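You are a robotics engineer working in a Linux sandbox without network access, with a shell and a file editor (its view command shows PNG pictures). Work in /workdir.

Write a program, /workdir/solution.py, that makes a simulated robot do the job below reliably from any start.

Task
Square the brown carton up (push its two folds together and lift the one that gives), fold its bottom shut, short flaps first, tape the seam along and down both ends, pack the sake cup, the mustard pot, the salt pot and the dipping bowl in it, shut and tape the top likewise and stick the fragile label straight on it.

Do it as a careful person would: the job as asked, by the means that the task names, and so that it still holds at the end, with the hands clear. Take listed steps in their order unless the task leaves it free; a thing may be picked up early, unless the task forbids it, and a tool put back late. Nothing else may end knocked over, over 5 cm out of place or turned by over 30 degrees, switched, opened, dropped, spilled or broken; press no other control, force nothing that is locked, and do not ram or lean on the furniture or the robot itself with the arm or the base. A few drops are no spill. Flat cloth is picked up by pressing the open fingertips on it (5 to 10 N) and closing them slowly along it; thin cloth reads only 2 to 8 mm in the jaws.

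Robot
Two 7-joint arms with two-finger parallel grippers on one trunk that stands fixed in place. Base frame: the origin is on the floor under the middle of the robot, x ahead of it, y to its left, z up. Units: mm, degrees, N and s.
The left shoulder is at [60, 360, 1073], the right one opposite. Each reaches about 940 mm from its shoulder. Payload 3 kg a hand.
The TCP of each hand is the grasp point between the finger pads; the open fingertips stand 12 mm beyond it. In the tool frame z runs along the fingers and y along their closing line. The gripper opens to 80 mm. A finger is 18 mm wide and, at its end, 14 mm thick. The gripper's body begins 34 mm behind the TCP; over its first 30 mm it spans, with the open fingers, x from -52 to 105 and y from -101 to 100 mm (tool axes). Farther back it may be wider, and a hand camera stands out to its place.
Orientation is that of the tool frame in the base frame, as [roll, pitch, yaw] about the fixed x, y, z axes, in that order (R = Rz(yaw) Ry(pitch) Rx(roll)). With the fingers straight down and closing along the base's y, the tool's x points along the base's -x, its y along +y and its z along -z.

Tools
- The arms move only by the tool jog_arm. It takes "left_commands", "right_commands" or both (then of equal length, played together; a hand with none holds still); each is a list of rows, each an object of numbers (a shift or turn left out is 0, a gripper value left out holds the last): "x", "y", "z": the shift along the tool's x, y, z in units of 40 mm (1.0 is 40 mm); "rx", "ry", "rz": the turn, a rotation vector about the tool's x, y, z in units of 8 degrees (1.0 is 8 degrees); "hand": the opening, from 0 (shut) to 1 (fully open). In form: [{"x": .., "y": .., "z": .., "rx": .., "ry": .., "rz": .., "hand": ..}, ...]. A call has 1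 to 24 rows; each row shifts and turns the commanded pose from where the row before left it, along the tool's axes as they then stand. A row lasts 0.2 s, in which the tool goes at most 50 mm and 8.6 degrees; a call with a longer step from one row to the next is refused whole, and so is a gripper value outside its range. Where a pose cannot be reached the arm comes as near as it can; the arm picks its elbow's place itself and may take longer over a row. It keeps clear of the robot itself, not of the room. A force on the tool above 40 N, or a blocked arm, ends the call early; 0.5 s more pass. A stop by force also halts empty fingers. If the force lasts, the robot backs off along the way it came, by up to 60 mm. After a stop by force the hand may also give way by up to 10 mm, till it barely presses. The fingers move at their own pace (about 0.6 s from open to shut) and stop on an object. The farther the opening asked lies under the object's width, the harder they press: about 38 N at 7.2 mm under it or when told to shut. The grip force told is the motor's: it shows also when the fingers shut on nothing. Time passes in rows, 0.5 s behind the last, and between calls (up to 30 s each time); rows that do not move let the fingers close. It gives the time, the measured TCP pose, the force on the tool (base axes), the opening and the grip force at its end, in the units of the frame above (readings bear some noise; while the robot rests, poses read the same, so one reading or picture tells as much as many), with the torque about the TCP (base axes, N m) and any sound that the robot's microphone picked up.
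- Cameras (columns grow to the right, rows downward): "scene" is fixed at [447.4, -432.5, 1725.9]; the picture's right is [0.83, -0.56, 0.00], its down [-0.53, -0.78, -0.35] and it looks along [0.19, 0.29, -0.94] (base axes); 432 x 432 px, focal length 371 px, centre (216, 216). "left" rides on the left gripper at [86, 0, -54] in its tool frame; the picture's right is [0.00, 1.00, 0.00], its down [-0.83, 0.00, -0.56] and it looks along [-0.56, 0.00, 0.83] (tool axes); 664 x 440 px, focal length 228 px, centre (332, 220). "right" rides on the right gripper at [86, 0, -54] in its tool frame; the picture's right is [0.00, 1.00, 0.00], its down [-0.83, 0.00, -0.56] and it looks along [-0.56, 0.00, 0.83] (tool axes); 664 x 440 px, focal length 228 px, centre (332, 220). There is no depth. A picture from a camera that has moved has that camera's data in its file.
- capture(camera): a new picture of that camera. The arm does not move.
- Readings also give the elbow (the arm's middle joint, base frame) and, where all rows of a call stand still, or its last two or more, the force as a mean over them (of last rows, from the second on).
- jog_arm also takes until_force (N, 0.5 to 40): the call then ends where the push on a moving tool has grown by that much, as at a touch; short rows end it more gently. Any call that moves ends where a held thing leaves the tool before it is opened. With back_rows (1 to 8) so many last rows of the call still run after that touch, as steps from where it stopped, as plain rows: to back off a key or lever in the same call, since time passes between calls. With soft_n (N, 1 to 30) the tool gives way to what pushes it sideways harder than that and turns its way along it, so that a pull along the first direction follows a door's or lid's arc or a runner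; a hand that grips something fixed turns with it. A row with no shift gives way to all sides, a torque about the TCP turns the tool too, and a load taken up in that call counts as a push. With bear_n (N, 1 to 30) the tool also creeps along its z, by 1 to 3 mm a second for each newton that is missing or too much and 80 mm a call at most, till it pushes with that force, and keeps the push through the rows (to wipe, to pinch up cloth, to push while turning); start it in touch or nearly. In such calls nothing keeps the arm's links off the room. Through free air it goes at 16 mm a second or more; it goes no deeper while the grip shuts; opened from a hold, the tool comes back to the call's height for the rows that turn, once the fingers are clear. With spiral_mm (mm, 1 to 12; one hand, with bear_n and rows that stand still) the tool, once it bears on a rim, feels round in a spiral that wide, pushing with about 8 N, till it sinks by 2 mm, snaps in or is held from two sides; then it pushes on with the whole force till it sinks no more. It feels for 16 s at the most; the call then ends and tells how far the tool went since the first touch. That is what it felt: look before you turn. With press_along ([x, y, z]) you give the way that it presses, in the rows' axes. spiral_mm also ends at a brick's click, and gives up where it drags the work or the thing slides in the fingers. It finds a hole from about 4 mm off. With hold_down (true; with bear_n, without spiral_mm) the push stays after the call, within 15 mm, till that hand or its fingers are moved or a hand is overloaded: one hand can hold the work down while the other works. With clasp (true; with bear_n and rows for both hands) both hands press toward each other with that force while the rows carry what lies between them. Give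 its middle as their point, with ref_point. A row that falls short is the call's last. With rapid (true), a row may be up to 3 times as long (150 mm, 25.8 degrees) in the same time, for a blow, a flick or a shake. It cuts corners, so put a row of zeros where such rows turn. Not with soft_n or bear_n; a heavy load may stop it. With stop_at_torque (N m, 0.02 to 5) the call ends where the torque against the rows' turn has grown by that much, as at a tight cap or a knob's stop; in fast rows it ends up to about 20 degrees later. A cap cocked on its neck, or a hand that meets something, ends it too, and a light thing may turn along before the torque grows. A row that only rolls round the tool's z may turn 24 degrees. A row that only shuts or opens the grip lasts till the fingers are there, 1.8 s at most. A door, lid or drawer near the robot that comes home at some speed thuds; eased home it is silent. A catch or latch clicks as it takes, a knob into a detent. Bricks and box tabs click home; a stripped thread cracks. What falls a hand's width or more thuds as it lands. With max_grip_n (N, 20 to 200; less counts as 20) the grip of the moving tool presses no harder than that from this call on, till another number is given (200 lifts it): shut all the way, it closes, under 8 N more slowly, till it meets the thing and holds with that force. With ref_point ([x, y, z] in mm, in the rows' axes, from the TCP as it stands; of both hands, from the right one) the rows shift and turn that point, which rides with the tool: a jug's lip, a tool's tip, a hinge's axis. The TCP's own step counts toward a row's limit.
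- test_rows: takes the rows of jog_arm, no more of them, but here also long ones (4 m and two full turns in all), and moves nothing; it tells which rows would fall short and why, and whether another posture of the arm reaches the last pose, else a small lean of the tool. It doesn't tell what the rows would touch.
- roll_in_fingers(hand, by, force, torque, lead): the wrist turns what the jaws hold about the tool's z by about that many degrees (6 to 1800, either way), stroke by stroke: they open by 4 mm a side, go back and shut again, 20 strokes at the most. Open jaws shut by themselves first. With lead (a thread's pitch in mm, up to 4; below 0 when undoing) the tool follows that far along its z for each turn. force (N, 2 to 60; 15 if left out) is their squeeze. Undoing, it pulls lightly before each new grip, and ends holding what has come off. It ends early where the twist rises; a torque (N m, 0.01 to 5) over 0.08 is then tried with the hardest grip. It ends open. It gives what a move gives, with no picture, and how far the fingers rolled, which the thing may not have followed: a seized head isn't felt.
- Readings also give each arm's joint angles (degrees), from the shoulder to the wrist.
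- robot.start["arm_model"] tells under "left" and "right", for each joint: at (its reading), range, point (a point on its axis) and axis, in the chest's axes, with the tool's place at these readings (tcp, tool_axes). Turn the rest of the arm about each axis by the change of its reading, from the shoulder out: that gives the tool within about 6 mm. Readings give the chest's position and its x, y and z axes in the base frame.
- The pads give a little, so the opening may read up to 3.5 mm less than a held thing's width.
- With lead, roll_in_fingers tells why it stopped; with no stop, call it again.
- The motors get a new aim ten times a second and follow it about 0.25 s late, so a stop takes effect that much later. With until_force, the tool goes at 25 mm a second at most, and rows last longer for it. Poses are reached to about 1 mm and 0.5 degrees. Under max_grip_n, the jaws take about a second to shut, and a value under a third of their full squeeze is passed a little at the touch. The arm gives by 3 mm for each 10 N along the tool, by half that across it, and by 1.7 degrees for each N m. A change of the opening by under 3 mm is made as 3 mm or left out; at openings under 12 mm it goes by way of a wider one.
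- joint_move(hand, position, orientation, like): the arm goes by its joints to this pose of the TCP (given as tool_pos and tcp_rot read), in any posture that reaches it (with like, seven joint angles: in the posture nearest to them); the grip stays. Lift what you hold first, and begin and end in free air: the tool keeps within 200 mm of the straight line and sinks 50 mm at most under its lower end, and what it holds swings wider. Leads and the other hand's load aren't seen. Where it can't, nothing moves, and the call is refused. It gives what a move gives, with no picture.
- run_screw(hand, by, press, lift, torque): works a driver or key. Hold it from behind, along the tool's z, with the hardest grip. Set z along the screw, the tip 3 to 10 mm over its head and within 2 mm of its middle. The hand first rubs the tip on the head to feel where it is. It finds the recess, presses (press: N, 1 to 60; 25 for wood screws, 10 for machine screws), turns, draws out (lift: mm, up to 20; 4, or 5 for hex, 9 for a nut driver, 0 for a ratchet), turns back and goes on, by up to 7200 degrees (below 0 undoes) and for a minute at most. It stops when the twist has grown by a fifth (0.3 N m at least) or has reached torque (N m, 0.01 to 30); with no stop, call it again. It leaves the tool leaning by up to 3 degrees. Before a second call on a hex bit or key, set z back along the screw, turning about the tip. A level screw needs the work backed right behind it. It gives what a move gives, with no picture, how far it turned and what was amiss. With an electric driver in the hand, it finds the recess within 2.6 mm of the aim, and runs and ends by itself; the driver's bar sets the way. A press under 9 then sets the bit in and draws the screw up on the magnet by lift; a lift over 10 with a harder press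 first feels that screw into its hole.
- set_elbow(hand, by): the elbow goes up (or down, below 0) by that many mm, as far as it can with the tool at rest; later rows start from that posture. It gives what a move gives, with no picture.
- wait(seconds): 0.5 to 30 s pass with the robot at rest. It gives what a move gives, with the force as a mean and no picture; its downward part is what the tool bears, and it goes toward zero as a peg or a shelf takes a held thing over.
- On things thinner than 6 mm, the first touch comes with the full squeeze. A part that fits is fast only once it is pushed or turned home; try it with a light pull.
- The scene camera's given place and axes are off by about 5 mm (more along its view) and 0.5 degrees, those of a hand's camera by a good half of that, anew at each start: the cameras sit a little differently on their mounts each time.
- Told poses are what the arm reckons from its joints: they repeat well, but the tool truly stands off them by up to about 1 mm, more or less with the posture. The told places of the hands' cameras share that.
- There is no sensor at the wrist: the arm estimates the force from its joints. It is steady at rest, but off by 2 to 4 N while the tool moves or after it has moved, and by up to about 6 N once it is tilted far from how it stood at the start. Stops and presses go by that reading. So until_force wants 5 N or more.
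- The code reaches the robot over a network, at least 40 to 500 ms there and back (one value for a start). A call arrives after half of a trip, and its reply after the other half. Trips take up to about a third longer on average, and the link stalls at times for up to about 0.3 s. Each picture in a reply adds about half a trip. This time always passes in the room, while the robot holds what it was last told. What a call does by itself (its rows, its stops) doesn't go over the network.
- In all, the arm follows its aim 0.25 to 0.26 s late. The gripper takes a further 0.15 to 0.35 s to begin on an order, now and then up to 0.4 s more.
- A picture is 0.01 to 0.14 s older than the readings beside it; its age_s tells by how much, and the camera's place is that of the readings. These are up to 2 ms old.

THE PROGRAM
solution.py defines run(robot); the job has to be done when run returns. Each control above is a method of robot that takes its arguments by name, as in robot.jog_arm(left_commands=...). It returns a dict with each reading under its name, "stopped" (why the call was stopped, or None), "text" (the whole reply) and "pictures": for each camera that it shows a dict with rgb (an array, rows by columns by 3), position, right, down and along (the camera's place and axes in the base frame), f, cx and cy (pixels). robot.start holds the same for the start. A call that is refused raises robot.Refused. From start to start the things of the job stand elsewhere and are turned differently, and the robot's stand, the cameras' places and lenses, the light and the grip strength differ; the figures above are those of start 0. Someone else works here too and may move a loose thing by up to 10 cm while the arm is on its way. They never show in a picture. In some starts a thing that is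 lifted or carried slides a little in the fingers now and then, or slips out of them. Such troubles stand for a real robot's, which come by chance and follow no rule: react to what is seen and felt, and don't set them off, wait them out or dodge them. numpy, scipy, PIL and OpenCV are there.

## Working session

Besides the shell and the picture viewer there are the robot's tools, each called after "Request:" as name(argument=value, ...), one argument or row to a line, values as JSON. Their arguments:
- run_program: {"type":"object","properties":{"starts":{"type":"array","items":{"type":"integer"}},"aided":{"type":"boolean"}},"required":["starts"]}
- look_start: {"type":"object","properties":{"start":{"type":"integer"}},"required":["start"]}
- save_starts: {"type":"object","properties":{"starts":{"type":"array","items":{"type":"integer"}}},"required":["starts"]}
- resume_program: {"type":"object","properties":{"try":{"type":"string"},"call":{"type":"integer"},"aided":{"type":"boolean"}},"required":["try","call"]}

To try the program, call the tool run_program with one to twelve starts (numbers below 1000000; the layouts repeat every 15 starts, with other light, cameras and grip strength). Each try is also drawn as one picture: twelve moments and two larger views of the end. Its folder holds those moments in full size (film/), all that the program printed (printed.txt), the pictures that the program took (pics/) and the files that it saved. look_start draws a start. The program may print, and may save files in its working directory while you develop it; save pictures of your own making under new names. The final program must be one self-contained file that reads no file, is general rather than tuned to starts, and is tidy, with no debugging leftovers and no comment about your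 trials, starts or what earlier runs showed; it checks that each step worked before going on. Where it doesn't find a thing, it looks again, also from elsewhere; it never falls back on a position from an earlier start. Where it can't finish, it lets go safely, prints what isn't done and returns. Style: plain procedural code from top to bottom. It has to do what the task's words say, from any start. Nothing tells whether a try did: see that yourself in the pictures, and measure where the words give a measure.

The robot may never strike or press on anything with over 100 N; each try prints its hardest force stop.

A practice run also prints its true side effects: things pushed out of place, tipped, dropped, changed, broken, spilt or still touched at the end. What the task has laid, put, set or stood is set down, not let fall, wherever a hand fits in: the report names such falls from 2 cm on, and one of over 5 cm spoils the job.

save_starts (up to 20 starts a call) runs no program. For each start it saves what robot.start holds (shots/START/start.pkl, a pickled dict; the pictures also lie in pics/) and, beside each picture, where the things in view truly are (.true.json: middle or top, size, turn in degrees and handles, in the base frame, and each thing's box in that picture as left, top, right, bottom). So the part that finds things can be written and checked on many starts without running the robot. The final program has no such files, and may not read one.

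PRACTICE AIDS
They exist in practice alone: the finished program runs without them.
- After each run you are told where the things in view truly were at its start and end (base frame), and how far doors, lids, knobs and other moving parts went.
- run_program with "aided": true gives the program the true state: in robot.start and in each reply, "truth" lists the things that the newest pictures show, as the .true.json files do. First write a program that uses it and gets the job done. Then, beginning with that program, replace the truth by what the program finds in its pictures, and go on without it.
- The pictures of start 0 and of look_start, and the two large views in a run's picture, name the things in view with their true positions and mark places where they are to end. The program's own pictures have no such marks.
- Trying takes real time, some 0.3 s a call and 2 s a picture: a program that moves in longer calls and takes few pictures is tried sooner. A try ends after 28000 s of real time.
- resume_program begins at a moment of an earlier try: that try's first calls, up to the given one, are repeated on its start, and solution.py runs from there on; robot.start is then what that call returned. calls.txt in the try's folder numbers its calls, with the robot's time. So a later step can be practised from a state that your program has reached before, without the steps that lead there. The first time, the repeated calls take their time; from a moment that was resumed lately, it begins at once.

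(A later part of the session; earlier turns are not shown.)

Request:
run_program(
  starts=[110,111,113,115,120,121,122,123,124,127,132,134],
  aided=true,
)

```text
start 110: the program ran to its end; ended at 1265 s after 477 calls; force stops 0; side effects: none; picture: runs/096_start110/film.png
truly, at the start (base frame, mm): brown carton middle [692.0, -90.0, 742.0], turned -97.0 degrees; sake cup middle [624.0, 100.0, 760.0], turned -112.0 degrees; brown carton inside top [648.0, -84.0, 818.0], turned -97.0 degrees; mustard pot middle [709.0, 166.0, 761.0], turned 99.0 degrees; salt pot middle [779.0, 75.0, 759.0], turned -42.0 degrees; dipping bowl middle [614.0, 308.0, 757.0], turned 28.0 degrees; fragile label middle [894.0, 219.0, 815.0], turned -106.0 degrees; brown carton back bottom flap middle [586.0, -228.0, 751.0], turned to 0.0 degrees (shut 90.0, open 0.0); brown carton back wall middle [674.0, -239.0, 751.0], turned to 178.0 degrees (shut 90.0, open 0.0); brown carton back top flap middle [763.0, -249.0, 751.0], turned to 0.0 degrees (shut 90.0, open 0.0); brown carton front bottom flap middle [604.0, -79.0, 742.0], turned to 0.0 degrees (shut 90.0, open 0.0); brown carton left bottom flap middle [611.0, -50.0, 748.0], turned to 0.0 degrees (shut 90.0, open 0.0); brown carton left wall middle [696.0, -60.0, 748.0], turned to 2.0 degrees (shut 90.0, open 0.0); brown carton front top flap middle [780.0, -100.0, 742.0], turned to 0.0 degrees (shut 90.0, open 0.0); brown carton left top flap middle [780.0, -70.0, 748.0], turned to 0.0 degrees (shut 90.0, open 0.0); red tape gun middle [771.0, -445.0, 769.0], turned 19.0 degrees
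truly, at the end (base frame, mm): brown carton middle [652.0, -250.0, 792.0], turned 160.0 degrees; fragile label middle [684.0, -142.0, 845.0], turned -111.0 degrees; red tape gun middle [770.0, -445.0, 769.0], turned 19.0 degrees; brown carton front top flap middle [666.0, -214.0, 843.0], turned to 90.2 degrees (shut 90.0, open 0.0); brown carton right top flap middle [612.0, -152.0, 839.0], turned to 89.9 degrees (shut 90.0, open 0.0); brown carton left top flap middle [740.0, -202.0, 839.0], turned to 89.9 degrees (shut 90.0, open 0.0); brown carton back top flap middle [687.0, -140.0, 843.0], turned to 90.2 degrees (shut 90.0, open 0.0); brown carton left wall middle [776.0, -214.0, 792.0], turned to 87.5 degrees (shut 90.0, open 0.0); brown carton right wall middle [576.0, -140.0, 792.0], turned to 87.5 degrees (shut 90.0, open 0.0); brown carton back wall middle [700.0, -104.0, 792.0], turned to 92.5 degrees (shut 90.0, open 0.0)
truly, parts that move: brown carton back bottom flap turns from 90 (shut) to 0 (open) degrees: 0 at the start, -2.1 to 90.3 on the way, 90 at the end; brown carton back wall turns from 90 (shut) to 0 (open) degrees: 178 at the start, 45.3 to 178 on the way, 92.5 at the end; brown carton back top flap turns from 90 (shut) to 0 (open) degrees: 0 at the start, -88.9 to 90.3 on the way, 90.2 at the end; brown carton front bottom flap turns from 90 (shut) to 0 (open) degrees: 0 at the start, 0 to 90.3 on the way, 90 at the end; brown carton left bottom flap turns from 90 (shut) to 0 (open) degrees: 0 at the start, 0 to 144.7 on the way, 89.7 at the end; brown carton left wall turns from 90 (shut) to 0 (open) degrees: 2 at the start, 2 to 134.7 on the way, 87.5 at the end; brown carton front top flap turns from 90 (shut) to 0 (open) degrees: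 0 at the start, -88.3 to 90.3 on the way, 90.2 at the end; brown carton left top flap turns from 90 (shut) to 0 (open) degrees: 0 at the start, -59.7 to 126.3 on the way, 89.9 at the end
OK to return_gun 477

start 111: the program ran to its end; ended at 820 s after 280 calls; force stops 0; side effects: pk mustard is still touched; pk salt is still touched; picture: runs/096_start111/film.png
truly, at the start (base frame, mm): brown carton middle [712.0, -159.0, 742.0], turned -99.0 degrees; sake cup middle [798.0, 165.0, 760.0], turned 172.0 degrees; brown carton inside top [668.0, -152.0, 818.0], turned -99.0 degrees; mustard pot middle [887.0, -34.0, 761.0], turned -3.0 degrees; salt pot middle [788.0, 3.0, 759.0], turned 97.0 degrees; dipping bowl middle [788.0, 239.0, 757.0], turned 85.0 degrees; fragile label middle [897.0, 153.0, 815.0], turned -107.0 degrees; brown carton back bottom flap middle [600.0, -293.0, 751.0], turned to 0.0 degrees (shut 90.0, open 0.0); brown carton back wall middle [687.0, -307.0, 751.0], turned to 178.0 degrees (shut 90.0, open 0.0); brown carton back top flap middle [775.0, -322.0, 751.0], turned to 0.0 degrees (shut 90.0, open 0.0); brown carton front bottom flap middle [624.0, -145.0, 742.0], turned to 0.0 degrees (shut 90.0, open 0.0); brown carton left bottom flap middle [633.0, -116.0, 748.0], turned to 0.0 degrees (shut 90.0, open 0.0); brown carton left wall middle [716.0, -130.0, 748.0], turned to 2.0 degrees (shut 90.0, open 0.0); brown carton front top flap middle [799.0, -174.0, 742.0], turned to 0.0 degrees (shut 90.0, open 0.0); brown carton left top flap middle [800.0, -143.0, 748.0], turned to 0.0 degrees (shut 90.0, open 0.0); red tape gun middle [792.0, -497.0, 769.0], turned -3.0 degrees
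truly, at the end (base frame, mm): brown carton middle [603.0, -248.0, 792.0], turned 85.0 degrees; sake cup middle [798.0, 165.0, 760.0], turned 172.0 degrees; brown carton inside top [680.0, -255.0, 748.0], turned 85.0 degrees; mustard pot middle [649.0, -184.0, 770.0], turned 174.0 degrees; salt pot middle [643.0, -252.0, 781.0], turned -74.0 degrees; dipping bowl middle [635.0, -323.0, 765.0], turned -128.0 degrees; fragile label middle [897.0, 153.0, 815.0], turned -107.0 degrees; brown carton front bottom flap middle [641.0, -252.0, 742.0], turned to 90.1 degrees (shut 90.0, open 0.0); brown carton left bottom flap middle [672.0, -321.0, 746.0], turned to 89.8 degrees (shut 90.0, open 0.0); brown carton back bottom flap middle [719.0, -253.0, 742.0], turned to 90.1 degrees (shut 90.0, open 0.0); brown carton right bottom flap middle [688.0, -184.0, 746.0], turned to 89.8 degrees (shut 90.0, open 0.0); brown carton front top flap middle [577.0, -246.0, 870.0], turned to -44.5 degrees (shut 90.0, open 0.0); brown carton left wall middle [670.0, -359.0, 792.0], turned to 87.5 degrees (shut 90.0, open 0.0); brown carton back wall middle [757.0, -256.0, 792.0], turned to 92.5 degrees (shut 90.0, open 0.0); brown carton right wall middle [690.0, -146.0, 792.0], turned to 87.5 degrees (shut 90.0, open 0.0); brown carton left top flap middle [669.0, -377.0, 873.0], turned to -27.9 degrees (shut 90.0, open 0.0)
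truly, parts that move: brown carton back bottom flap turns from 90 (shut) to 0 (open) degrees: 0 at the start, -2.1 to 90.3 on the way, 90.1 at the end; brown carton back wall turns from 90 (shut) to 0 (open) degrees: 178 at the start, 45.4 to 178 on the way, 92.5 at the end; brown carton back top flap turns from 90 (shut) to 0 (open) degrees: 0 at the start, -88.7 to 1.5 on the way, -44.4 at the end; brown carton front bottom flap turns from 90 (shut) to 0 (open) degrees: 0 at the start, -0.3 to 90.3 on the way, 90.1 at the end; brown carton left bottom flap turns from 90 (shut) to 0 (open) degrees: 0 at the start, 0 to 146 on the way, 89.8 at the end; brown carton left wall turns from 90 (shut) to 0 (open) degrees: 2 at the start, 2 to 134.6 on the way, 87.5 at the end; brown carton front top flap turns from 90 (shut) to 0 (open) degrees: 0 at the start, -88.1 to 1 on the way, -44.5 at the end; brown carton left top flap turns from 90 (shut) to 0 (open) degrees: 0 at the start, -59.4 to 0 on the way, -27.9 at the end
FAILED in pack_pots 277 RuntimeError("something is in the salt pot's way in the carton")

start 113: the program ran to its end; ended at 1158 s after 434 calls; force stops 0; side effects: none; picture: runs/096_start113/film.png
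truly, at the start (base frame, mm): brown carton middle [757.0, -215.0, 742.0], turned -77.0 degrees; sake cup middle [710.0, -36.0, 760.0], turned -23.0 degrees; brown carton inside top [714.0, -225.0, 818.0], turned -77.0 degrees; mustard pot middle [730.0, 153.0, 761.0], turned 20.0 degrees; salt pot middle [636.0, 178.0, 759.0], turned -172.0 degrees; dipping bowl middle [596.0, 74.0, 757.0], turned -175.0 degrees; fragile label middle [909.0, 89.0, 815.0], turned -81.0 degrees; brown carton left bottom flap middle [668.0, -204.0, 748.0], turned to 0.0 degrees (shut 90.0, open 0.0); brown carton front bottom flap middle [670.0, -235.0, 742.0], turned to 0.0 degrees (shut 90.0, open 0.0); brown carton back bottom flap middle [703.0, -381.0, 751.0], turned to 0.0 degrees (shut 90.0, open 0.0); brown carton left wall middle [751.0, -186.0, 748.0], turned to 2.0 degrees (shut 90.0, open 0.0); brown carton right bottom flap middle [713.0, -409.0, 744.0], turned to -0.0 degrees (shut 90.0, open 0.0); label feeder middle [935.0, 93.0, 777.0], turned -81.0 degrees; brown carton back wall middle [790.0, -362.0, 751.0], turned to 178.0 degrees (shut 90.0, open 0.0)
truly, at the end (base frame, mm): brown carton middle [652.0, -249.0, 792.0], turned 160.0 degrees; fragile label middle [694.0, -145.0, 845.0], turned -111.0 degrees; red tape gun middle [783.0, -591.0, 769.0], turned 34.0 degrees; brown carton right top flap middle [612.0, -150.0, 839.0], turned to 89.9 degrees (shut 90.0, open 0.0); brown carton back top flap middle [686.0, -139.0, 843.0], turned to 90.2 degrees (shut 90.0, open 0.0); brown carton right wall middle [576.0, -138.0, 792.0], turned to 87.5 degrees (shut 90.0, open 0.0); brown carton front top flap middle [665.0, -213.0, 843.0], turned to 90.1 degrees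 (shut 90.0, open 0.0); brown carton back wall middle [700.0, -103.0, 792.0], turned to 92.5 degrees (shut 90.0, open 0.0); brown carton left top flap middle [740.0, -201.0, 839.0], turned to 89.9 degrees (shut 90.0, open 0.0); brown carton left wall middle [776.0, -213.0, 792.0], turned to 87.5 degrees (shut 90.0, open 0.0)
truly, parts that move: brown carton left bottom flap turns from 90 (shut) to 0 (open) degrees: 0 at the start, 0 to 146.1 on the way, 89.7 at the end; brown carton front bottom flap turns from 90 (shut) to 0 (open) degrees: 0 at the start, -0.4 to 90.3 on the way, 90 at the end; brown carton back bottom flap turns from 90 (shut) to 0 (open) degrees: 0 at the start, -2.1 to 90.3 on the way, 90 at the end; brown carton left wall turns from 90 (shut) to 0 (open) degrees: 2 at the start, 2 to 134.9 on the way, 87.5 at the end; brown carton right bottom flap turns from 90 (shut) to 0 (open) degrees: -0 at the start, -0 to 146.2 on the way, 89.7 at the end; brown carton back wall turns from 90 (shut) to 0 (open) degrees: 178 at the start, 45.1 to 178 on the way, 92.5 at the end; brown carton back top flap turns from 90 (shut) to 0 (open) degrees: 0 at the start, -88.1 to 90.3 on the way, 90.2 at the end; brown carton front top flap turns from 90 (shut) to 0 (open) degrees: 0 at the start, -88.7 to 90.3 on the way, 90.1 at the end
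OK to return_gun 434

start 115: the program ran to its end; ended at 1224 s after 479 calls; force stops 0; side effects: none; picture: runs/096_start115/film.png
truly, at the start (base frame, mm): brown carton middle [758.0, -144.0, 742.0], turned -90.0 degrees; sake cup middle [721.0, 102.0, 760.0], turned 0.0 degrees; brown carton inside top [713.0, -144.0, 818.0], turned -90.0 degrees; mustard pot middle [783.0, 21.0, 761.0], turned 158.0 degrees; salt pot middle [767.0, 193.0, 759.0], turned 63.0 degrees; dipping bowl middle [639.0, 199.0, 757.0], turned 67.0 degrees; fragile label middle [898.0, 83.0, 815.0], turned -98.0 degrees; brown carton back bottom flap middle [668.0, -294.0, 751.0], turned to 0.0 degrees (shut 90.0, open 0.0); brown carton right bottom flap middle [671.0, -324.0, 744.0], turned to -0.0 degrees (shut 90.0, open 0.0); brown carton front bottom flap middle [669.0, -144.0, 742.0], turned to 0.0 degrees (shut 90.0, open 0.0); brown carton back wall middle [756.0, -294.0, 751.0], turned to 178.0 degrees (shut 90.0, open 0.0); brown carton left bottom flap middle [673.0, -114.0, 748.0], turned to 0.0 degrees (shut 90.0, open 0.0); brown carton left wall middle [758.0, -114.0, 748.0], turned to 2.0 degrees (shut 90.0, open 0.0); brown carton back top flap middle [845.0, -295.0, 751.0], turned to 0.0 degrees (shut 90.0, open 0.0); label feeder middle [924.0, 80.0, 777.0], turned -98.0 degrees; brown carton front top flap middle [846.0, -145.0, 742.0], turned to 0.0 degrees (shut 90.0, open 0.0)
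truly, at the end (base frame, mm): brown carton middle [649.0, -247.0, 792.0], turned 160.0 degrees; fragile label middle [686.0, -140.0, 845.0], turned -109.0 degrees; red tape gun middle [753.0, -602.0, 769.0], turned 34.0 degrees; brown carton right top flap middle [609.0, -149.0, 839.0], turned to 89.9 degrees (shut 90.0, open 0.0); brown carton back top flap middle [683.0, -136.0, 843.0], turned to 90.2 degrees (shut 90.0, open 0.0); brown carton right wall middle [572.0, -137.0, 792.0], turned to 87.6 degrees (shut 90.0, open 0.0); brown carton front top flap middle [662.0, -211.0, 843.0], turned to 90.1 degrees (shut 90.0, open 0.0); brown carton back wall middle [696.0, -101.0, 792.0], turned to 92.4 degrees (shut 90.0, open 0.0); brown carton left top flap middle [737.0, -199.0, 839.0], turned to 89.9 degrees (shut 90.0, open 0.0); brown carton left wall middle [773.0, -210.0, 792.0], turned to 87.6 degrees (shut 90.0, open 0.0)
truly, parts that move: brown carton back bottom flap turns from 90 (shut) to 0 (open) degrees: 0 at the start, -2.2 to 90.3 on the way, 90 at the end; brown carton right bottom flap turns from 90 (shut) to 0 (open) degrees: -0 at the start, -0 to 144.6 on the way, 89.7 at the end; brown carton front bottom flap turns from 90 (shut) to 0 (open) degrees: 0 at the start, -0.1 to 90.3 on the way, 90 at the end; brown carton back wall turns from 90 (shut) to 0 (open) degrees: 178 at the start, 45.7 to 178 on the way, 92.4 at the end; brown carton left bottom flap turns from 90 (shut) to 0 (open) degrees: 0 at the start, 0 to 145.4 on the way, 89.7 at the end; brown carton left wall turns from 90 (shut) to 0 (open) degrees: 2 at the start, 2 to 134.3 on the way, 87.6 at the end; brown carton back top flap turns from 90 (shut) to 0 (open) degrees: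 0 at the start, -88.6 to 90.3 on the way, 90.2 at the end; brown carton front top flap turns from 90 (shut) to 0 (open) degrees: 0 at the start, -88.1 to 90.5 on the way, 90.1 at the end
OK to return_gun 479

start 120: the program ran to its end; ended at 1121 s after 438 calls; force stops 0; side effects: none; picture: runs/096_start120/film.png
truly, at the start (base frame, mm): brown carton middle [759.0, -274.0, 742.0], turned -83.0 degrees; sake cup middle [710.0, 59.0, 760.0], turned 129.0 degrees; brown carton inside top [715.0, -280.0, 818.0], turned -83.0 degrees; mustard pot middle [655.0, 155.0, 761.0], turned -132.0 degrees; salt pot middle [787.0, -99.0, 759.0], turned -110.0 degrees; dipping bowl middle [639.0, -90.0, 757.0], turned -165.0 degrees; fragile label middle [831.0, 96.0, 815.0], turned -88.0 degrees; brown carton left bottom flap middle [671.0, -255.0, 748.0], turned to 0.0 degrees (shut 90.0, open 0.0); brown carton front bottom flap middle [671.0, -285.0, 742.0], turned to 0.0 degrees (shut 90.0, open 0.0); label feeder middle [857.0, 97.0, 777.0], turned -88.0 degrees; brown carton back bottom flap middle [689.0, -434.0, 751.0], turned to 0.0 degrees (shut 90.0, open 0.0); brown carton left wall middle [755.0, -244.0, 748.0], turned to 2.0 degrees (shut 90.0, open 0.0); brown carton right bottom flap middle [697.0, -463.0, 744.0], turned to -0.0 degrees (shut 90.0, open 0.0); brown carton back wall middle [777.0, -423.0, 751.0], turned to 178.0 degrees (shut 90.0, open 0.0); brown carton right wall middle [781.0, -453.0, 744.0], turned to 2.0 degrees (shut 90.0, open 0.0); brown carton left top flap middle [839.0, -234.0, 748.0], turned to 0.0 degrees (shut 90.0, open 0.0)
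truly, at the end (base frame, mm): brown carton middle [653.0, -250.0, 792.0], turned 160.0 degrees; fragile label middle [691.0, -145.0, 845.0], turned -111.0 degrees; red tape gun middle [893.0, -604.0, 769.0], turned -3.0 degrees; brown carton right top flap middle [613.0, -152.0, 839.0], turned to 89.9 degrees (shut 90.0, open 0.0); brown carton back top flap middle [687.0, -140.0, 843.0], turned to 90.3 degrees (shut 90.0, open 0.0); brown carton right wall middle [576.0, -140.0, 792.0], turned to 87.5 degrees (shut 90.0, open 0.0); brown carton front top flap middle [666.0, -214.0, 843.0], turned to 90.2 degrees (shut 90.0, open 0.0); brown carton back wall middle [700.0, -104.0, 792.0], turned to 92.5 degrees (shut 90.0, open 0.0); brown carton left top flap middle [740.0, -202.0, 839.0], turned to 89.9 degrees (shut 90.0, open 0.0); brown carton left wall middle [777.0, -214.0, 792.0], turned to 87.5 degrees (shut 90.0, open 0.0); brown carton front bottom flap middle [666.0, -214.0, 742.0], turned to 90.0 degrees (shut 90.0, open 0.0); scrap crock middle [1170.0, -600.0, 824.0], turned -90.0 degrees; label feeder middle [857.0, 97.0, 777.0], turned -88.0 degrees
truly, parts that move: brown carton left bottom flap turns from 90 (shut) to 0 (open) degrees: 0 at the start, 0 to 144.3 on the way, 89.7 at the end; brown carton front bottom flap turns from 90 (shut) to 0 (open) degrees: 0 at the start, 0 to 90.3 on the way, 90 at the end; brown carton back bottom flap turns from 90 (shut) to 0 (open) degrees: 0 at the start, -2.2 to 90.3 on the way, 90 at the end; brown carton left wall turns from 90 (shut) to 0 (open) degrees: 2 at the start, 2 to 134.5 on the way, 87.5 at the end; brown carton right bottom flap turns from 90 (shut) to 0 (open) degrees: -0 at the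 start, -0 to 144.5 on the way, 89.7 at the end; brown carton back wall turns from 90 (shut) to 0 (open) degrees: 178 at the start, 45.5 to 178 on the way, 92.5 at the end; brown carton right wall turns from 90 (shut) to 0 (open) degrees: 2 at the start, 2 to 134.5 on the way, 87.5 at the end; brown carton left top flap turns from 90 (shut) to 0 (open) degrees: 0 at the start, -59.3 to 125.6 on the way, 89.9 at the end
OK to return_gun 438

start 121: the program ran to its end; ended at 1273 s after 469 calls; force stops 0; side effects: none; picture: runs/096_start121/film.png
truly, at the start (base frame, mm): brown carton middle [714.0, -143.0, 742.0], turned -80.0 degrees; sake cup middle [595.0, 59.0, 760.0], turned -89.0 degrees; brown carton inside top [670.0, -151.0, 818.0], turned -80.0 degrees; mustard pot middle [776.0, 181.0, 761.0], turned 35.0 degrees; salt pot middle [687.0, 32.0, 759.0], turned -87.0 degrees; dipping bowl middle [888.0, -37.0, 757.0], turned 157.0 degrees; fragile label middle [903.0, 106.0, 815.0], turned -105.0 degrees; brown carton front bottom flap middle [626.0, -159.0, 742.0], turned to 0.0 degrees (shut 90.0, open 0.0); brown carton left bottom flap middle [625.0, -129.0, 748.0], turned to 0.0 degrees (shut 90.0, open 0.0); brown carton back bottom flap middle [653.0, -307.0, 751.0], turned to 0.0 degrees (shut 90.0, open 0.0); brown carton right bottom flap middle [662.0, -335.0, 744.0], turned to -0.0 degrees (shut 90.0, open 0.0); brown carton left wall middle [708.0, -114.0, 748.0], turned to 2.0 degrees (shut 90.0, open 0.0); brown carton back wall middle [740.0, -291.0, 751.0], turned to 178.0 degrees (shut 90.0, open 0.0); brown carton right wall middle [746.0, -320.0, 744.0], turned to 2.0 degrees (shut 90.0, open 0.0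); brown carton left top flap middle [792.0, -98.0, 748.0], turned to 0.0 degrees (shut 90.0, open 0.0); brown carton front top flap middle [801.0, -127.0, 742.0], turned to 0.0 degrees (shut 90.0, open 0.0)
truly, at the end (base frame, mm): brown carton middle [650.0, -244.0, 792.0], turned 159.0 degrees; fragile label middle [683.0, -136.0, 845.0], turned -111.0 degrees; red tape gun middle [855.0, -585.0, 769.0], turned -13.0 degrees; brown carton right top flap middle [611.0, -145.0, 839.0], turned to 89.9 degrees (shut 90.0, open 0.0); brown carton back top flap middle [685.0, -134.0, 843.0], turned to 90.2 degrees (shut 90.0, open 0.0); brown carton right wall middle [574.0, -133.0, 792.0], turned to 87.6 degrees (shut 90.0, open 0.0); brown carton front top flap middle [664.0, -208.0, 843.0], turned to 90.2 degrees (shut 90.0, open 0.0); brown carton back wall middle [699.0, -98.0, 792.0], turned to 92.4 degrees (shut 90.0, open 0.0); brown carton left top flap middle [738.0, -196.0, 839.0], turned to 89.9 degrees (shut 90.0, open 0.0); brown carton left wall middle [774.0, -208.0, 792.0], turned to 87.6 degrees (shut 90.0, open 0.0); brown carton front bottom flap middle [664.0, -208.0, 742.0], turned to 90.0 degrees (shut 90.0, open 0.0); scrap crock middle [1170.0, -600.0, 824.0], turned -90.0 degrees; carton leaflet middle [1043.0, -242.0, 873.0], turned -92.0 degrees
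truly, parts that move: brown carton front bottom flap turns from 90 (shut) to 0 (open) degrees: 0 at the start, -0.1 to 90.3 on the way, 90 at the end; brown carton left bottom flap turns from 90 (shut) to 0 (open) degrees: 0 at the start, 0 to 145.5 on the way, 89.7 at the end; brown carton back bottom flap turns from 90 (shut) to 0 (open) degrees: 0 at the start, -2.1 to 90.3 on the way, 90 at the end; brown carton right bottom flap turns from 90 (shut) to 0 (open) degrees: -0 at the start, -0 to 146.6 on the way, 89.7 at the end; brown carton left wall turns from 90 (shut) to 0 (open) degrees: 2 at the start, 2 to 134.3 on the way, 87.6 at the end; brown carton back wall turns from 90 (shut) to 0 (open) degrees: 178 at the start, 45.7 to 178 on the way, 92.4 at the end; brown carton right wall turns from 90 (shut) to 0 (open) degrees: 2 at the start, 2 to 134.3 on the way, 87.6 at the end; brown carton left top flap turns from 90 (shut) to 0 (open) degrees: 0 at the start, -61.6 to 125.4 on the way, 89.9 at the end
OK to return_gun 469

start 122: the program ran to its end; ended at 1234 s after 435 calls; force stops 0; side effects: none; picture: runs/096_start122/film.png
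truly, at the start (base frame, mm): brown carton middle [712.0, -91.0, 742.0], turned -84.0 degrees; sake cup middle [866.0, 35.0, 760.0], turned 104.0 degrees; brown carton inside top [668.0, -95.0, 818.0], turned -84.0 degrees; mustard pot middle [576.0, 194.0, 761.0], turned -72.0 degrees; salt pot middle [733.0, 301.0, 759.0], turned 41.0 degrees; dipping bowl middle [766.0, 90.0, 757.0], turned -19.0 degrees; fragile label middle [887.0, 215.0, 815.0], turned -108.0 degrees; brown carton left bottom flap middle [625.0, -70.0, 748.0], turned to 0.0 degrees (shut 90.0, open 0.0); brown carton front bottom flap middle [624.0, -100.0, 742.0], turned to 0.0 degrees (shut 90.0, open 0.0); brown carton back bottom flap middle [641.0, -249.0, 751.0], turned to 0.0 degrees (shut 90.0, open 0.0); brown carton left wall middle [709.0, -61.0, 748.0], turned to 2.0 degrees (shut 90.0, open 0.0); brown carton back wall middle [729.0, -240.0, 751.0], turned to 178.0 degrees (shut 90.0, open 0.0); brown carton left top flap middle [794.0, -51.0, 748.0], turned to 0.0 degrees (shut 90.0, open 0.0); brown carton front top flap middle [801.0, -81.0, 742.0], turned to 0.0 degrees (shut 90.0, open 0.0); brown carton back top flap middle [817.0, -230.0, 751.0], turned to 0.0 degrees (shut 90.0, open 0.0)
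truly, at the end (base frame, mm): brown carton middle [653.0, -247.0, 792.0], turned 160.0 degrees; fragile label middle [685.0, -138.0, 845.0], turned -111.0 degrees; red tape gun middle [755.0, -460.0, 769.0], turned 10.0 degrees; brown carton right top flap middle [613.0, -149.0, 839.0], turned to 89.9 degrees (shut 90.0, open 0.0); brown carton front top flap middle [666.0, -212.0, 843.0], turned to 90.1 degrees (shut 90.0, open 0.0); brown carton back top flap middle [687.0, -137.0, 843.0], turned to 90.3 degrees (shut 90.0, open 0.0); brown carton left top flap middle [741.0, -200.0, 839.0], turned to 89.9 degrees (shut 90.0, open 0.0); brown carton right wall middle [577.0, -137.0, 792.0], turned to 87.6 degrees (shut 90.0, open 0.0); brown carton left wall middle [777.0, -211.0, 792.0], turned to 87.6 degrees (shut 90.0, open 0.0); brown carton back wall middle [701.0, -101.0, 792.0], turned to 92.4 degrees (shut 90.0, open 0.0)
truly, parts that move: brown carton left bottom flap turns from 90 (shut) to 0 (open) degrees: 0 at the start, 0 to 145.8 on the way, 89.7 at the end; brown carton front bottom flap turns from 90 (shut) to 0 (open) degrees: 0 at the start, -0.1 to 90.3 on the way, 90 at the end; brown carton back bottom flap turns from 90 (shut) to 0 (open) degrees: 0 at the start, -2.2 to 90.3 on the way, 90 at the end; brown carton left wall turns from 90 (shut) to 0 (open) degrees: 2 at the start, 2 to 134.4 on the way, 87.6 at the end; brown carton back wall turns from 90 (shut) to 0 (open) degrees: 178 at the start, 45.6 to 178 on the way, 92.4 at the end; brown carton left top flap turns from 90 (shut) to 0 (open) degrees: 0 at the start, -60.1 to 127.3 on the way, 89.9 at the end; brown carton front top flap turns from 90 (shut) to 0 (open) degrees: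 0 at the start, -89.5 to 90.5 on the way, 90.1 at the end; brown carton back top flap turns from 90 (shut) to 0 (open) degrees: 0 at the start, -88.4 to 90.3 on the way, 90.3 at the end
OK to return_gun 435

start 123: the program ran to its end; ended at 1069 s after 425 calls; force stops 0; side effects: none; picture: runs/096_start123/film.png
truly, at the start (base frame, mm): brown carton middle [712.0, -45.0, 742.0], turned -81.0 degrees; sake cup middle [661.0, 130.0, 760.0], turned 135.0 degrees; brown carton inside top [668.0, -52.0, 818.0], turned -81.0 degrees; mustard pot middle [667.0, 344.0, 761.0], turned -2.0 degrees; salt pot middle [657.0, 258.0, 759.0], turned -162.0 degrees; dipping bowl middle [762.0, 151.0, 757.0], turned 83.0 degrees; fragile label middle [864.0, 264.0, 815.0], turned -66.0 degrees; brown carton back bottom flap middle [648.0, -207.0, 751.0], turned to 0.0 degrees (shut 90.0, open 0.0); brown carton front bottom flap middle [624.0, -59.0, 742.0], turned to 0.0 degrees (shut 90.0, open 0.0); brown carton left bottom flap middle [623.0, -29.0, 748.0], turned to 0.0 degrees (shut 90.0, open 0.0); brown carton back wall middle [736.0, -193.0, 751.0], turned to 178.0 degrees (shut 90.0, open 0.0); brown carton left wall middle [707.0, -15.0, 748.0], turned to 2.0 degrees (shut 90.0, open 0.0); brown carton back top flap middle [824.0, -179.0, 751.0], turned to 0.0 degrees (shut 90.0, open 0.0); brown carton front top flap middle [800.0, -31.0, 742.0], turned to 0.0 degrees (shut 90.0, open 0.0); brown carton left top flap middle [791.0, -2.0, 748.0], turned to 0.0 degrees (shut 90.0, open 0.0); label feeder middle [888.0, 275.0, 777.0], turned -66.0 degrees
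truly, at the end (base frame, mm): brown carton middle [655.0, -247.0, 792.0], turned 159.0 degrees; fragile label middle [684.0, -137.0, 845.0], turned -111.0 degrees; red tape gun middle [737.0, -455.0, 769.0], turned 14.0 degrees; brown carton right top flap middle [616.0, -148.0, 839.0], turned to 89.9 degrees (shut 90.0, open 0.0); brown carton front top flap middle [669.0, -211.0, 843.0], turned to 90.2 degrees (shut 90.0, open 0.0); brown carton back top flap middle [690.0, -137.0, 843.0], turned to 90.3 degrees (shut 90.0, open 0.0); brown carton left top flap middle [743.0, -199.0, 839.0], turned to 89.9 degrees (shut 90.0, open 0.0); brown carton right wall middle [579.0, -136.0, 792.0], turned to 87.5 degrees (shut 90.0, open 0.0); brown carton left wall middle [779.0, -211.0, 792.0], turned to 87.5 degrees (shut 90.0, open 0.0); brown carton back wall middle [703.0, -101.0, 792.0], turned to 92.5 degrees (shut 90.0, open 0.0)
truly, parts that move: brown carton back bottom flap turns from 90 (shut) to 0 (open) degrees: 0 at the start, -2.1 to 90.3 on the way, 90 at the end; brown carton front bottom flap turns from 90 (shut) to 0 (open) degrees: 0 at the start, -0.4 to 90.3 on the way, 90 at the end; brown carton left bottom flap turns from 90 (shut) to 0 (open) degrees: 0 at the start, 0 to 148.8 on the way, 89.7 at the end; brown carton back wall turns from 90 (shut) to 0 (open) degrees: 178 at the start, 45.9 to 178 on the way, 92.5 at the end; brown carton left wall turns from 90 (shut) to 0 (open) degrees: 2 at the start, 2 to 134.1 on the way, 87.5 at the end; brown carton back top flap turns from 90 (shut) to 0 (open) degrees: 0 at the start, -88.8 to 90.3 on the way, 90.3 at the end; brown carton front top flap turns from 90 (shut) to 0 (open) degrees: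 0 at the start, -89.1 to 90.5 on the way, 90.2 at the end; brown carton left top flap turns from 90 (shut) to 0 (open) degrees: 0 at the start, -59.6 to 128.4 on the way, 89.9 at the end
OK to return_gun 425

start 124: the program ran to its end; ended at 1272 s after 423 calls; force stops 0; side effects: none; picture: runs/096_start124/film.png
truly, at the start (base frame, mm): brown carton middle [740.0, 25.0, 742.0], turned -90.0 degrees; sake cup middle [583.0, 235.0, 760.0], turned -5.0 degrees; brown carton inside top [695.0, 25.0, 818.0], turned -90.0 degrees; mustard pot middle [771.0, 281.0, 761.0], turned 44.0 degrees; salt pot middle [793.0, 163.0, 759.0], turned -165.0 degrees; dipping bowl middle [798.0, 399.0, 757.0], turned 105.0 degrees; fragile label middle [860.0, 280.0, 815.0], turned -90.0 degrees; brown carton back bottom flap middle [651.0, -125.0, 751.0], turned to 0.0 degrees (shut 90.0, open 0.0); brown carton back wall middle [740.0, -125.0, 751.0], turned to 178.0 degrees (shut 90.0, open 0.0); brown carton front bottom flap middle [651.0, 25.0, 742.0], turned to 0.0 degrees (shut 90.0, open 0.0); brown carton left bottom flap middle [655.0, 55.0, 748.0], turned to 0.0 degrees (shut 90.0, open 0.0); brown carton back top flap middle [829.0, -125.0, 751.0], turned to 0.0 degrees (shut 90.0, open 0.0); brown carton left wall middle [740.0, 55.0, 748.0], turned to 2.0 degrees (shut 90.0, open 0.0); brown carton front top flap middle [829.0, 25.0, 742.0], turned to 0.0 degrees (shut 90.0, open 0.0); red tape gun middle [774.0, -391.0, 769.0], turned 10.0 degrees; brown carton left top flap middle [825.0, 55.0, 748.0], turned to 0.0 degrees (shut 90.0, open 0.0)
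truly, at the end (base frame, mm): brown carton middle [652.0, -245.0, 792.0], turned 160.0 degrees; fragile label middle [685.0, -138.0, 845.0], turned -110.0 degrees; red tape gun middle [775.0, -389.0, 769.0], turned 10.0 degrees; brown carton front top flap middle [665.0, -209.0, 843.0], turned to 90.1 degrees (shut 90.0, open 0.0); brown carton left top flap middle [739.0, -197.0, 839.0], turned to 89.9 degrees (shut 90.0, open 0.0); brown carton left wall middle [776.0, -208.0, 792.0], turned to 87.6 degrees (shut 90.0, open 0.0); brown carton right top flap middle [611.0, -147.0, 839.0], turned to 89.9 degrees (shut 90.0, open 0.0); brown carton back top flap middle [686.0, -134.0, 843.0], turned to 90.2 degrees (shut 90.0, open 0.0); brown carton right wall middle [575.0, -135.0, 792.0], turned to 87.6 degrees (shut 90.0, open 0.0); brown carton back wall middle [699.0, -99.0, 792.0], turned to 92.4 degrees (shut 90.0, open 0.0)
truly, parts that move: brown carton back bottom flap turns from 90 (shut) to 0 (open) degrees: 0 at the start, -2.1 to 90.3 on the way, 90 at the end; brown carton back wall turns from 90 (shut) to 0 (open) degrees: 178 at the start, 46 to 178 on the way, 92.4 at the end; brown carton front bottom flap turns from 90 (shut) to 0 (open) degrees: 0 at the start, -0.3 to 90.3 on the way, 90 at the end; brown carton left bottom flap turns from 90 (shut) to 0 (open) degrees: 0 at the start, 0 to 145.7 on the way, 89.7 at the end; brown carton back top flap turns from 90 (shut) to 0 (open) degrees: 0 at the start, -88.9 to 90.3 on the way, 90.2 at the end; brown carton left wall turns from 90 (shut) to 0 (open) degrees: 2 at the start, 2 to 134 on the way, 87.6 at the end; brown carton front top flap turns from 90 (shut) to 0 (open) degrees: 0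 at the start, -88 to 90.5 on the way, 90.1 at the end; brown carton left top flap turns from 90 (shut) to 0 (open) degrees: 0 at the start, -59.5 to 127.5 on the way, 89.9 at the end
OK to return_gun 423

start 127: the program ran to its end; ended at 1131 s after 416 calls; force stops 0; side effects: none; picture: runs/096_start127/film.png
truly, at the start (base frame, mm): brown carton middle [704.0, -294.0, 742.0], turned -67.0 degrees; sake cup middle [678.0, -4.0, 760.0], turned 106.0 degrees; brown carton inside top [663.0, -311.0, 818.0], turned -67.0 degrees; mustard pot middle [596.0, 170.0, 761.0], turned -150.0 degrees; salt pot middle [910.0, -175.0, 759.0], turned -180.0 degrees; dipping bowl middle [777.0, 128.0, 757.0], turned -15.0 degrees; fragile label middle [865.0, 55.0, 815.0], turned -95.0 degrees; brown carton left bottom flap middle [614.0, -299.0, 748.0], turned to 0.0 degrees (shut 90.0, open 0.0); brown carton front bottom flap middle [622.0, -329.0, 742.0], turned to 0.0 degrees (shut 90.0, open 0.0); brown carton left wall middle [692.0, -267.0, 748.0], turned to 2.0 degrees (shut 90.0, open 0.0); label feeder middle [891.0, 53.0, 777.0], turned -95.0 degrees; brown carton back bottom flap middle [680.0, -467.0, 751.0], turned to 0.0 degrees (shut 90.0, open 0.0); brown carton left top flap middle [771.0, -234.0, 748.0], turned to 0.0 degrees (shut 90.0, open 0.0); brown carton front top flap middle [786.0, -260.0, 742.0], turned to 0.0 degrees (shut 90.0, open 0.0); brown carton back wall middle [762.0, -433.0, 751.0], turned to 178.0 degrees (shut 90.0, open 0.0)
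truly, at the end (base frame, mm): brown carton middle [649.0, -248.0, 792.0], turned 160.0 degrees; fragile label middle [686.0, -140.0, 845.0], turned -111.0 degrees; red tape gun middle [737.0, -656.0, 769.0], turned 9.0 degrees; brown carton right top flap middle [609.0, -150.0, 839.0], turned to 89.9 degrees (shut 90.0, open 0.0); brown carton back top flap middle [684.0, -138.0, 843.0], turned to 90.2 degrees (shut 90.0, open 0.0); brown carton right wall middle [573.0, -138.0, 792.0], turned to 87.6 degrees (shut 90.0, open 0.0); brown carton front top flap middle [663.0, -212.0, 843.0], turned to 90.1 degrees (shut 90.0, open 0.0); brown carton back wall middle [697.0, -102.0, 792.0], turned to 92.4 degrees (shut 90.0, open 0.0); brown carton left top flap middle [737.0, -200.0, 839.0], turned to 89.9 degrees (shut 90.0, open 0.0); brown carton left wall middle [773.0, -212.0, 792.0], turned to 87.6 degrees (shut 90.0, open 0.0); brown carton front bottom flap middle [663.0, -212.0, 742.0], turned to 90.0 degrees (shut 90.0, open 0.0); label feeder middle [891.0, 53.0, 777.0], turned -95.0 degrees
truly, parts that move: brown carton left bottom flap turns from 90 (shut) to 0 (open) degrees: 0 at the start, 0 to 145.4 on the way, 89.7 at the end; brown carton front bottom flap turns from 90 (shut) to 0 (open) degrees: 0 at the start, -0.2 to 90.3 on the way, 90 at the end; brown carton left wall turns from 90 (shut) to 0 (open) degrees: 2 at the start, 2 to 134.6 on the way, 87.6 at the end; brown carton back bottom flap turns from 90 (shut) to 0 (open) degrees: 0 at the start, -2.1 to 90.3 on the way, 90 at the end; brown carton left top flap turns from 90 (shut) to 0 (open) degrees: 0 at the start, -59.9 to 125.7 on the way, 89.9 at the end; brown carton front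 top flap turns from 90 (shut) to 0 (open) degrees: 0 at the start, -88.5 to 90.5 on the way, 90.1 at the end; brown carton back wall turns from 90 (shut) to 0 (open) degrees: 178 at the start, 45.4 to 178 on the way, 92.4 at the end; brown carton back top flap turns from 90 (shut) to 0 (open) degrees: 0 at the start, -88.7 to 90.3 on the way, 90.2 at the end
OK to return_gun 416

start 132: the program ran to its end; ended at 577 s after 190 calls; force stops 1, the hardest at 83 N; side effects: none; picture: runs/096_start132/film.png
truly, at the start (base frame, mm): brown carton middle [736.0, -35.0, 742.0], turned -82.0 degrees; sake cup middle [728.0, 129.0, 760.0], turned 131.0 degrees; brown carton inside top [692.0, -41.0, 818.0], turned -82.0 degrees; mustard pot middle [748.0, 405.0, 761.0], turned -166.0 degrees; salt pot middle [661.0, 399.0, 759.0], turned -73.0 degrees; dipping bowl middle [656.0, 264.0, 757.0], turned 8.0 degrees; fragile label middle [873.0, 322.0, 815.0], turned -120.0 degrees; brown carton back bottom flap middle [668.0, -196.0, 751.0], turned to 0.0 degrees (shut 90.0, open 0.0); brown carton front bottom flap middle [648.0, -47.0, 742.0], turned to 0.0 degrees (shut 90.0, open 0.0); brown carton back wall middle [756.0, -184.0, 751.0], turned to 178.0 degrees (shut 90.0, open 0.0); brown carton left bottom flap middle [648.0, -17.0, 748.0], turned to 0.0 degrees (shut 90.0, open 0.0); brown carton left wall middle [732.0, -5.0, 748.0], turned to 2.0 degrees (shut 90.0, open 0.0); brown carton back top flap middle [844.0, -172.0, 751.0], turned to 0.0 degrees (shut 90.0, open 0.0); brown carton front top flap middle [824.0, -23.0, 742.0], turned to 0.0 degrees (shut 90.0, open 0.0); brown carton left top flap middle [816.0, 6.0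, 748.0], turned to 0.0 degrees (shut 90.0, open 0.0); red tape gun middle [784.0, -420.0, 769.0], turned -10.0 degrees
truly, at the end (base frame, mm): sake cup middle [724.0, 181.0, 760.0], turned 162.0 degrees; brown carton inside top [670.0, -183.0, 911.0], turned -21.0 degrees; mustard pot middle [745.0, 334.0, 761.0], turned -165.0 degrees; salt pot middle [661.0, 399.0, 759.0], turned -73.0 degrees; dipping bowl middle [656.0, 264.0, 757.0], turned 8.0 degrees; fragile label middle [873.0, 322.0, 815.0], turned -120.0 degrees; brown carton front top flap middle [643.0, -254.0, 778.0], turned to 1.3 degrees (shut 90.0, open 0.0); red tape gun middle [739.0, -462.0, 767.0], turned -34.0 degrees; brown carton front bottom flap middle [654.0, -226.0, 940.0], turned to 53.3 degrees (shut 90.0, open 0.0); brown carton left top flap middle [573.0, -146.0, 782.0], turned to 0.0 degrees (shut 90.0, open 0.0); brown carton right bottom flap middle [738.0, -207.0, 914.0], turned to 89.3 degrees (shut 90.0, open 0.0); brown carton left wall middle [573.0, -146.0, 866.0], turned to 87.4 degrees (shut 90.0, open 0.0); brown carton left bottom flap middle [608.0, -161.0, 913.0], turned to 89.9 degrees (shut 90.0, open 0.0); brown carton back top flap middle [704.0, -113.0, 778.0], turned to -0.2 degrees (shut 90.0, open 0.0); brown carton back wall middle [704.0, -114.0, 866.0], turned to 92.6 degrees (shut 90.0, open 0.0); brown carton back bottom flap middle [693.0, -142.0, 940.0], turned to 53.3 degrees (shut 90.0, open 0.0)
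truly, parts that move: brown carton back bottom flap turns from 90 (shut) to 0 (open) degrees: 0 at the start, -2.2 to 90.3 on the way, 53.3 at the end; brown carton front bottom flap turns from 90 (shut) to 0 (open) degrees: 0 at the start, -0.3 to 90.3 on the way, 53.3 at the end; brown carton back wall turns from 90 (shut) to 0 (open) degrees: 178 at the start, 46 to 178 on the way, 92.6 at the end; brown carton left bottom flap turns from 90 (shut) to 0 (open) degrees: 0 at the start, 0 to 147.3 on the way, 89.9 at the end; brown carton left wall turns from 90 (shut) to 0 (open) degrees: 2 at the start, 2 to 134 on the way, 87.4 at the end; brown carton back top flap turns from 90 (shut) to 0 (open) degrees: 0 at the start, -0.3 to 0.4 on the way, -0.2 at the end; brown carton front top flap turns from 90 (shut) to 0 (open) degrees: 0 at the start, 0 to 1.5 on the way, 1.3 at the end; brown carton left top flap turns from 90 (shut) to 0 (open) degrees: 0 at the start, 0 to 0 on the way, 0 at the end
FAILED in tape_bottom 187 RuntimeError('stopped in row 1 (right hand): the force on the tool passed its limit at 83 N (the readings are from after the stop); the commanded pose is now the measured one')

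start 134: the program ran to its end; ended at 1170 s after 433 calls; force stops 0; side effects: none; picture: runs/096_start134/film.png
truly, at the start (base frame, mm): brown carton middle [762.0, -235.0, 742.0], turned -84.0 degrees; sake cup middle [676.0, -17.0, 760.0], turned 65.0 degrees; brown carton inside top [718.0, -240.0, 818.0], turned -84.0 degrees; mustard pot middle [789.0, -9.0, 761.0], turned 163.0 degrees; salt pot middle [754.0, 163.0, 759.0], turned -166.0 degrees; dipping bowl middle [722.0, 70.0, 757.0], turned 177.0 degrees; fragile label middle [892.0, 91.0, 815.0], turned -109.0 degrees; brown carton back bottom flap middle [691.0, -394.0, 751.0], turned to 0.0 degrees (shut 90.0, open 0.0); brown carton right bottom flap middle [698.0, -424.0, 744.0], turned to -0.0 degrees (shut 90.0, open 0.0); brown carton front bottom flap middle [674.0, -245.0, 742.0], turned to 0.0 degrees (shut 90.0, open 0.0); brown carton left bottom flap middle [674.0, -215.0, 748.0], turned to 0.0 degrees (shut 90.0, open 0.0); brown carton back wall middle [779.0, -384.0, 751.0], turned to 178.0 degrees (shut 90.0, open 0.0); brown carton left wall middle [759.0, -205.0, 748.0], turned to 2.0 degrees (shut 90.0, open 0.0); label feeder middle [916.0, 83.0, 777.0], turned -109.0 degrees; brown carton back top flap middle [867.0, -374.0, 751.0], turned to 0.0 degrees (shut 90.0, open 0.0); brown carton front top flap middle [850.0, -225.0, 742.0], turned to 0.0 degrees (shut 90.0, open 0.0)
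truly, at the end (base frame, mm): brown carton middle [650.0, -249.0, 792.0], turned 160.0 degrees; fragile label middle [688.0, -140.0, 845.0], turned -111.0 degrees; red tape gun middle [906.0, -602.0, 769.0], turned -16.0 degrees; brown carton right top flap middle [610.0, -150.0, 839.0], turned to 89.9 degrees (shut 90.0, open 0.0); brown carton back top flap middle [685.0, -138.0, 843.0], turned to 90.2 degrees (shut 90.0, open 0.0); brown carton right wall middle [574.0, -139.0, 792.0], turned to 87.5 degrees (shut 90.0, open 0.0); brown carton front top flap middle [664.0, -213.0, 843.0], turned to 90.2 degrees (shut 90.0, open 0.0); brown carton back wall middle [698.0, -103.0, 792.0], turned to 92.5 degrees (shut 90.0, open 0.0); brown carton left top flap middle [738.0, -201.0, 839.0], turned to 89.9 degrees (shut 90.0, open 0.0); brown carton left wall middle [774.0, -213.0, 792.0], turned to 87.5 degrees (shut 90.0, open 0.0); carton leaflet middle [1057.0, -265.0, 873.0], turned -90.0 degrees
truly, parts that move: brown carton back bottom flap turns from 90 (shut) to 0 (open) degrees: 0 at the start, -2.1 to 90.3 on the way, 90 at the end; brown carton right bottom flap turns from 90 (shut) to 0 (open) degrees: -0 at the start, -0 to 144 on the way, 89.7 at the end; brown carton front bottom flap turns from 90 (shut) to 0 (open) degrees: 0 at the start, -0.2 to 90.3 on the way, 90 at the end; brown carton left bottom flap turns from 90 (shut) to 0 (open) degrees: 0 at the start, 0 to 147 on the way, 89.7 at the end; brown carton back wall turns from 90 (shut) to 0 (open) degrees: 178 at the start, 45.5 to 178 on the way, 92.5 at the end; brown carton left wall turns from 90 (shut) to 0 (open) degrees: 2 at the start, 2 to 134.5 on the way, 87.5 at the end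; brown carton back top flap turns from 90 (shut) to 0 (open) degrees: 0 at the start, -88.9 to 90.3 on the way, 90.2 at the end; brown carton front top flap turns from 90 (shut) to 0 (open) degrees: 0 at the start, -88.9 to 90.4 on the way, 90.2 at the end
OK to return_gun 433
```

```bash
cd /workdir; C=1 W=150 N=60 dev/lg 096_start132 "== tape_bottom"; dev/sh 096_start132 "^18[3-7] "
```

```text
== tape_bottom 100
find_gun [] -> [ 782.6 -419.8 -9.6]
107 take_gun:16 R[1,0,-3]w22 gun[783,-420,804]/-10t1
108 carry_gun:12 R[0,1,-3]w22 gun[794,-422,910]/-47t75
OFF right [0.2 1.7 2.2]
111 carry_gun:12 R[2,2,0]w0 stopped in row 1 (right hand): the held thing left the tool bb=88 fb=88
113 stand_aside:3 L[0,1,2]w80 C[643,-255,866]/-21/90 bb=53 fb=53 gun[935,-386,767]/-167t176
find_gun [] -> None
find_gun [] -> [ 932.8 -388.2 193.3]
123 drag:8 R[0,2,0]w40 croc[1174,-402,824]/-90
124 drag:9 R[0,0,2]w40 TOUCH16 gun[935,-387,767]/-167t175
125 drag:10 R[2,1,5]w40 gun[807,-418,769]/-174t178
126 drag:10 R[3,0,6]w40 gun[722,-438,769]/-177t179
OFF right [-1.6 0.4 3.5]
127 drag:11 R[1,3,0]w40 gun[724,-438,767]/-177t176
OFF right [-2.4 0.6 0.4]
find_gun [] -> None
find_gun [] -> [ 720.2 -440.2 183.7]
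136 drag:9 R[0,1,2]w40 TOUCH13 gun[725,-439,768]/-177t176
137 drag:10 R[2,0,3]w40 gun[714,-435,769]/168t180
138 drag:11 R[0,2,0]w40 gun[716,-436,767]/168t176
find_gun [] -> None
find_gun [] -> [ 712.2 -436.9 168.6]
148 drag:9 R[1,1,0]w40 TOUCH17 gun[718,-437,769]/169t180
149 drag:10 R[1,-1,8]w40 gun[711,-384,769]/169t180
OFF right [ 1.2 -2. 3.5]
150 drag:11 R[0,1,1]w40 gun[712,-384,767]/169t176
find_gun [] -> None
find_gun [] -> [ 707.7 -385.1 168.9]
161 grip_handle:2 R[2,0,1]w22 gun[713,-384,767]/169t176
162 right_gun:8 R[2,2,-5]w22 gun[790,-401,921]/170t116
163 right_gun:8 R[0,2,2]w0 stopped in row 24 (right hand): the held thing left the tool gun[741,-384,770]/-34t175
164 right_gun:9 R[0,2,2]w56 gun[740,-383,767]/-34t176
right_gun [] -> None
165 look_from:1 R[0,1,0]w80 gun[740,-384,767]/-34t176
find_gun [] -> None
find_gun [] -> [ 742.8 -384.8 -33.2]
174 drag:9 R[1,0,2]w40 TOUCH15 gun[739,-383,768]/-34t178
175 drag:10 R[2,2,7]w40 gun[740,-464,769]/-34t180
OFF right [0.1 1.9 2.8]
176 drag:11 R[1,1,0]w40 gun[739,-462,767]/-34t176
find_gun [] -> None
find_gun [] -> [ 739.9 -462.2 -34. ]
187 grip_handle:2 R[2,3,1]w25 stopped in row 1 (right hand): the force on the tool passed its limit at 83 N ; the commande gun[740,-462,768]/-34t176
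run:1821 tape_bottom:1690 tape_seam:1511 lay_strip:1505 recover_gun:1334 w:1803 right_gun:1295 grip_handle:1275 shut:240 move_one:224 move:1795 move:2
188 run:14 cap left gun[739,-461,767]/-34t176
189 run:14 cap right gun[739,-461,767]/-34t175
190 run:14 cap scene gun[739,-462,767]/-34t176
183 look_from:1 R[2,1,0]w80 
184 look_from:2 cap right
185 grip_handle:1 R[0,1,1]w56 
186 grip_handle:2 R[1,2,-1]w56 
187 grip_handle:2 R[2,3,1]w25 stopped in row 1 (right hand): the force on the tool passed its limit at 83 N (the readings are from after the stop); th
```

```bash
cd /workdir; W=150 N=50 dev/lg 096_start111 "^246 "
```

```text
find_box [] -> (([ 678.6, -259.5, -94.6]), (0.5657785886758634)) true [ 678.5 -260.5 -95. ]
248 hover:3 R[-1,2,0]w80
249 hover:3 R[-1,1,-1]w80
find_pot ['mustard pot'] -> [785.5 61.1 0. ]
251 grip_pot:3 R[-2,1,0]w70
252 grip_pot:4 R[-1,1,0]w55 must[785,62,761]
away_from_edge ['mustard pot', 'right'] -> [ 0. -0. 0.]
253 grip_pot:8 R[-2,0,-1]w55 must[773,59,822]
pick_pot ['mustard pot'] -> True
254 set_in:8 R[0,1,-2]w55 must[706,-120,975]t42
255 set_in:8 R[1,1,-1]w55 must[668,-233,962]t17
256 set_in:9 R[1,1,-1]w55 must[649,-231,816]t17
257 set_in:10 R[0,-1,3]w55 C[602,-253,792]/85/90 bowl[635,-327,765] must[645,-231,773]t17
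258 set_in:12 R[1,-1,2]w65 C[602,-252,792]/85/90 bowl[634,-327,765] must[644,-229,768]t11
259 set_in:13 R[0,0,-3]w65
260 push_to_end:2 R[1,2,-1]w65
261 push_to_end:3 R[1,1,-1]w0
262 push_to_end:4 R[0,-2,7]w0 C[603,-247,792]/85/90 ft=-44 bowl[635,-321,765] must[648,-205,769]t4
OFF right [0.8 1.4 4.1]
263 push_to_end:5 R[1,0,-2]w56 must[649,-180,769]
OFF right [0.8 1.9 4.8]
264 push_to_end:6 R[1,1,-2]w46 C[603,-248,792]/85/90 bowl[635,-323,765] must[649,-182,769]
265 pack_pots:8 R[0,2,-2]w46
266 look_from_stations:1 L[0,0,-1]w80 R[0,0,0]w80
find_box [] -> (([ 679.5, -253.8, -95.6]), (0.5624478960618303)) true [ 680. -252. -95.]
270 hover:3 R[0,1,0]w80
find_pot ['salt pot'] -> [664.8 72. 0. ]
272 grip_pot:3 R[1,0,-1]w70
273 grip_pot:4 R[1,0,-1]w54 salt[664,71,759]t1
away_from_edge ['salt pot', 'right'] -> [ 34.6 -20. 0. ]
274 grip_pot:8 R[0,0,-1]w54 salt[706,43,819]t1
pick_pot ['salt pot'] -> True
275 set_in:8 R[1,1,0]w54 salt[661,-253,953]t1
276 set_in:9 R[0,0,0]w54 salt[643,-249,809]t1
277 set_in:10 R[0,-1,3]w54 TOUCH12 must[648,-184,770]t6 salt[643,-252,781]t1
run:1821 pack_pots:1581 set_in:1555 require:130
280 run:14 cap scene must[649,-184,770]t6
```

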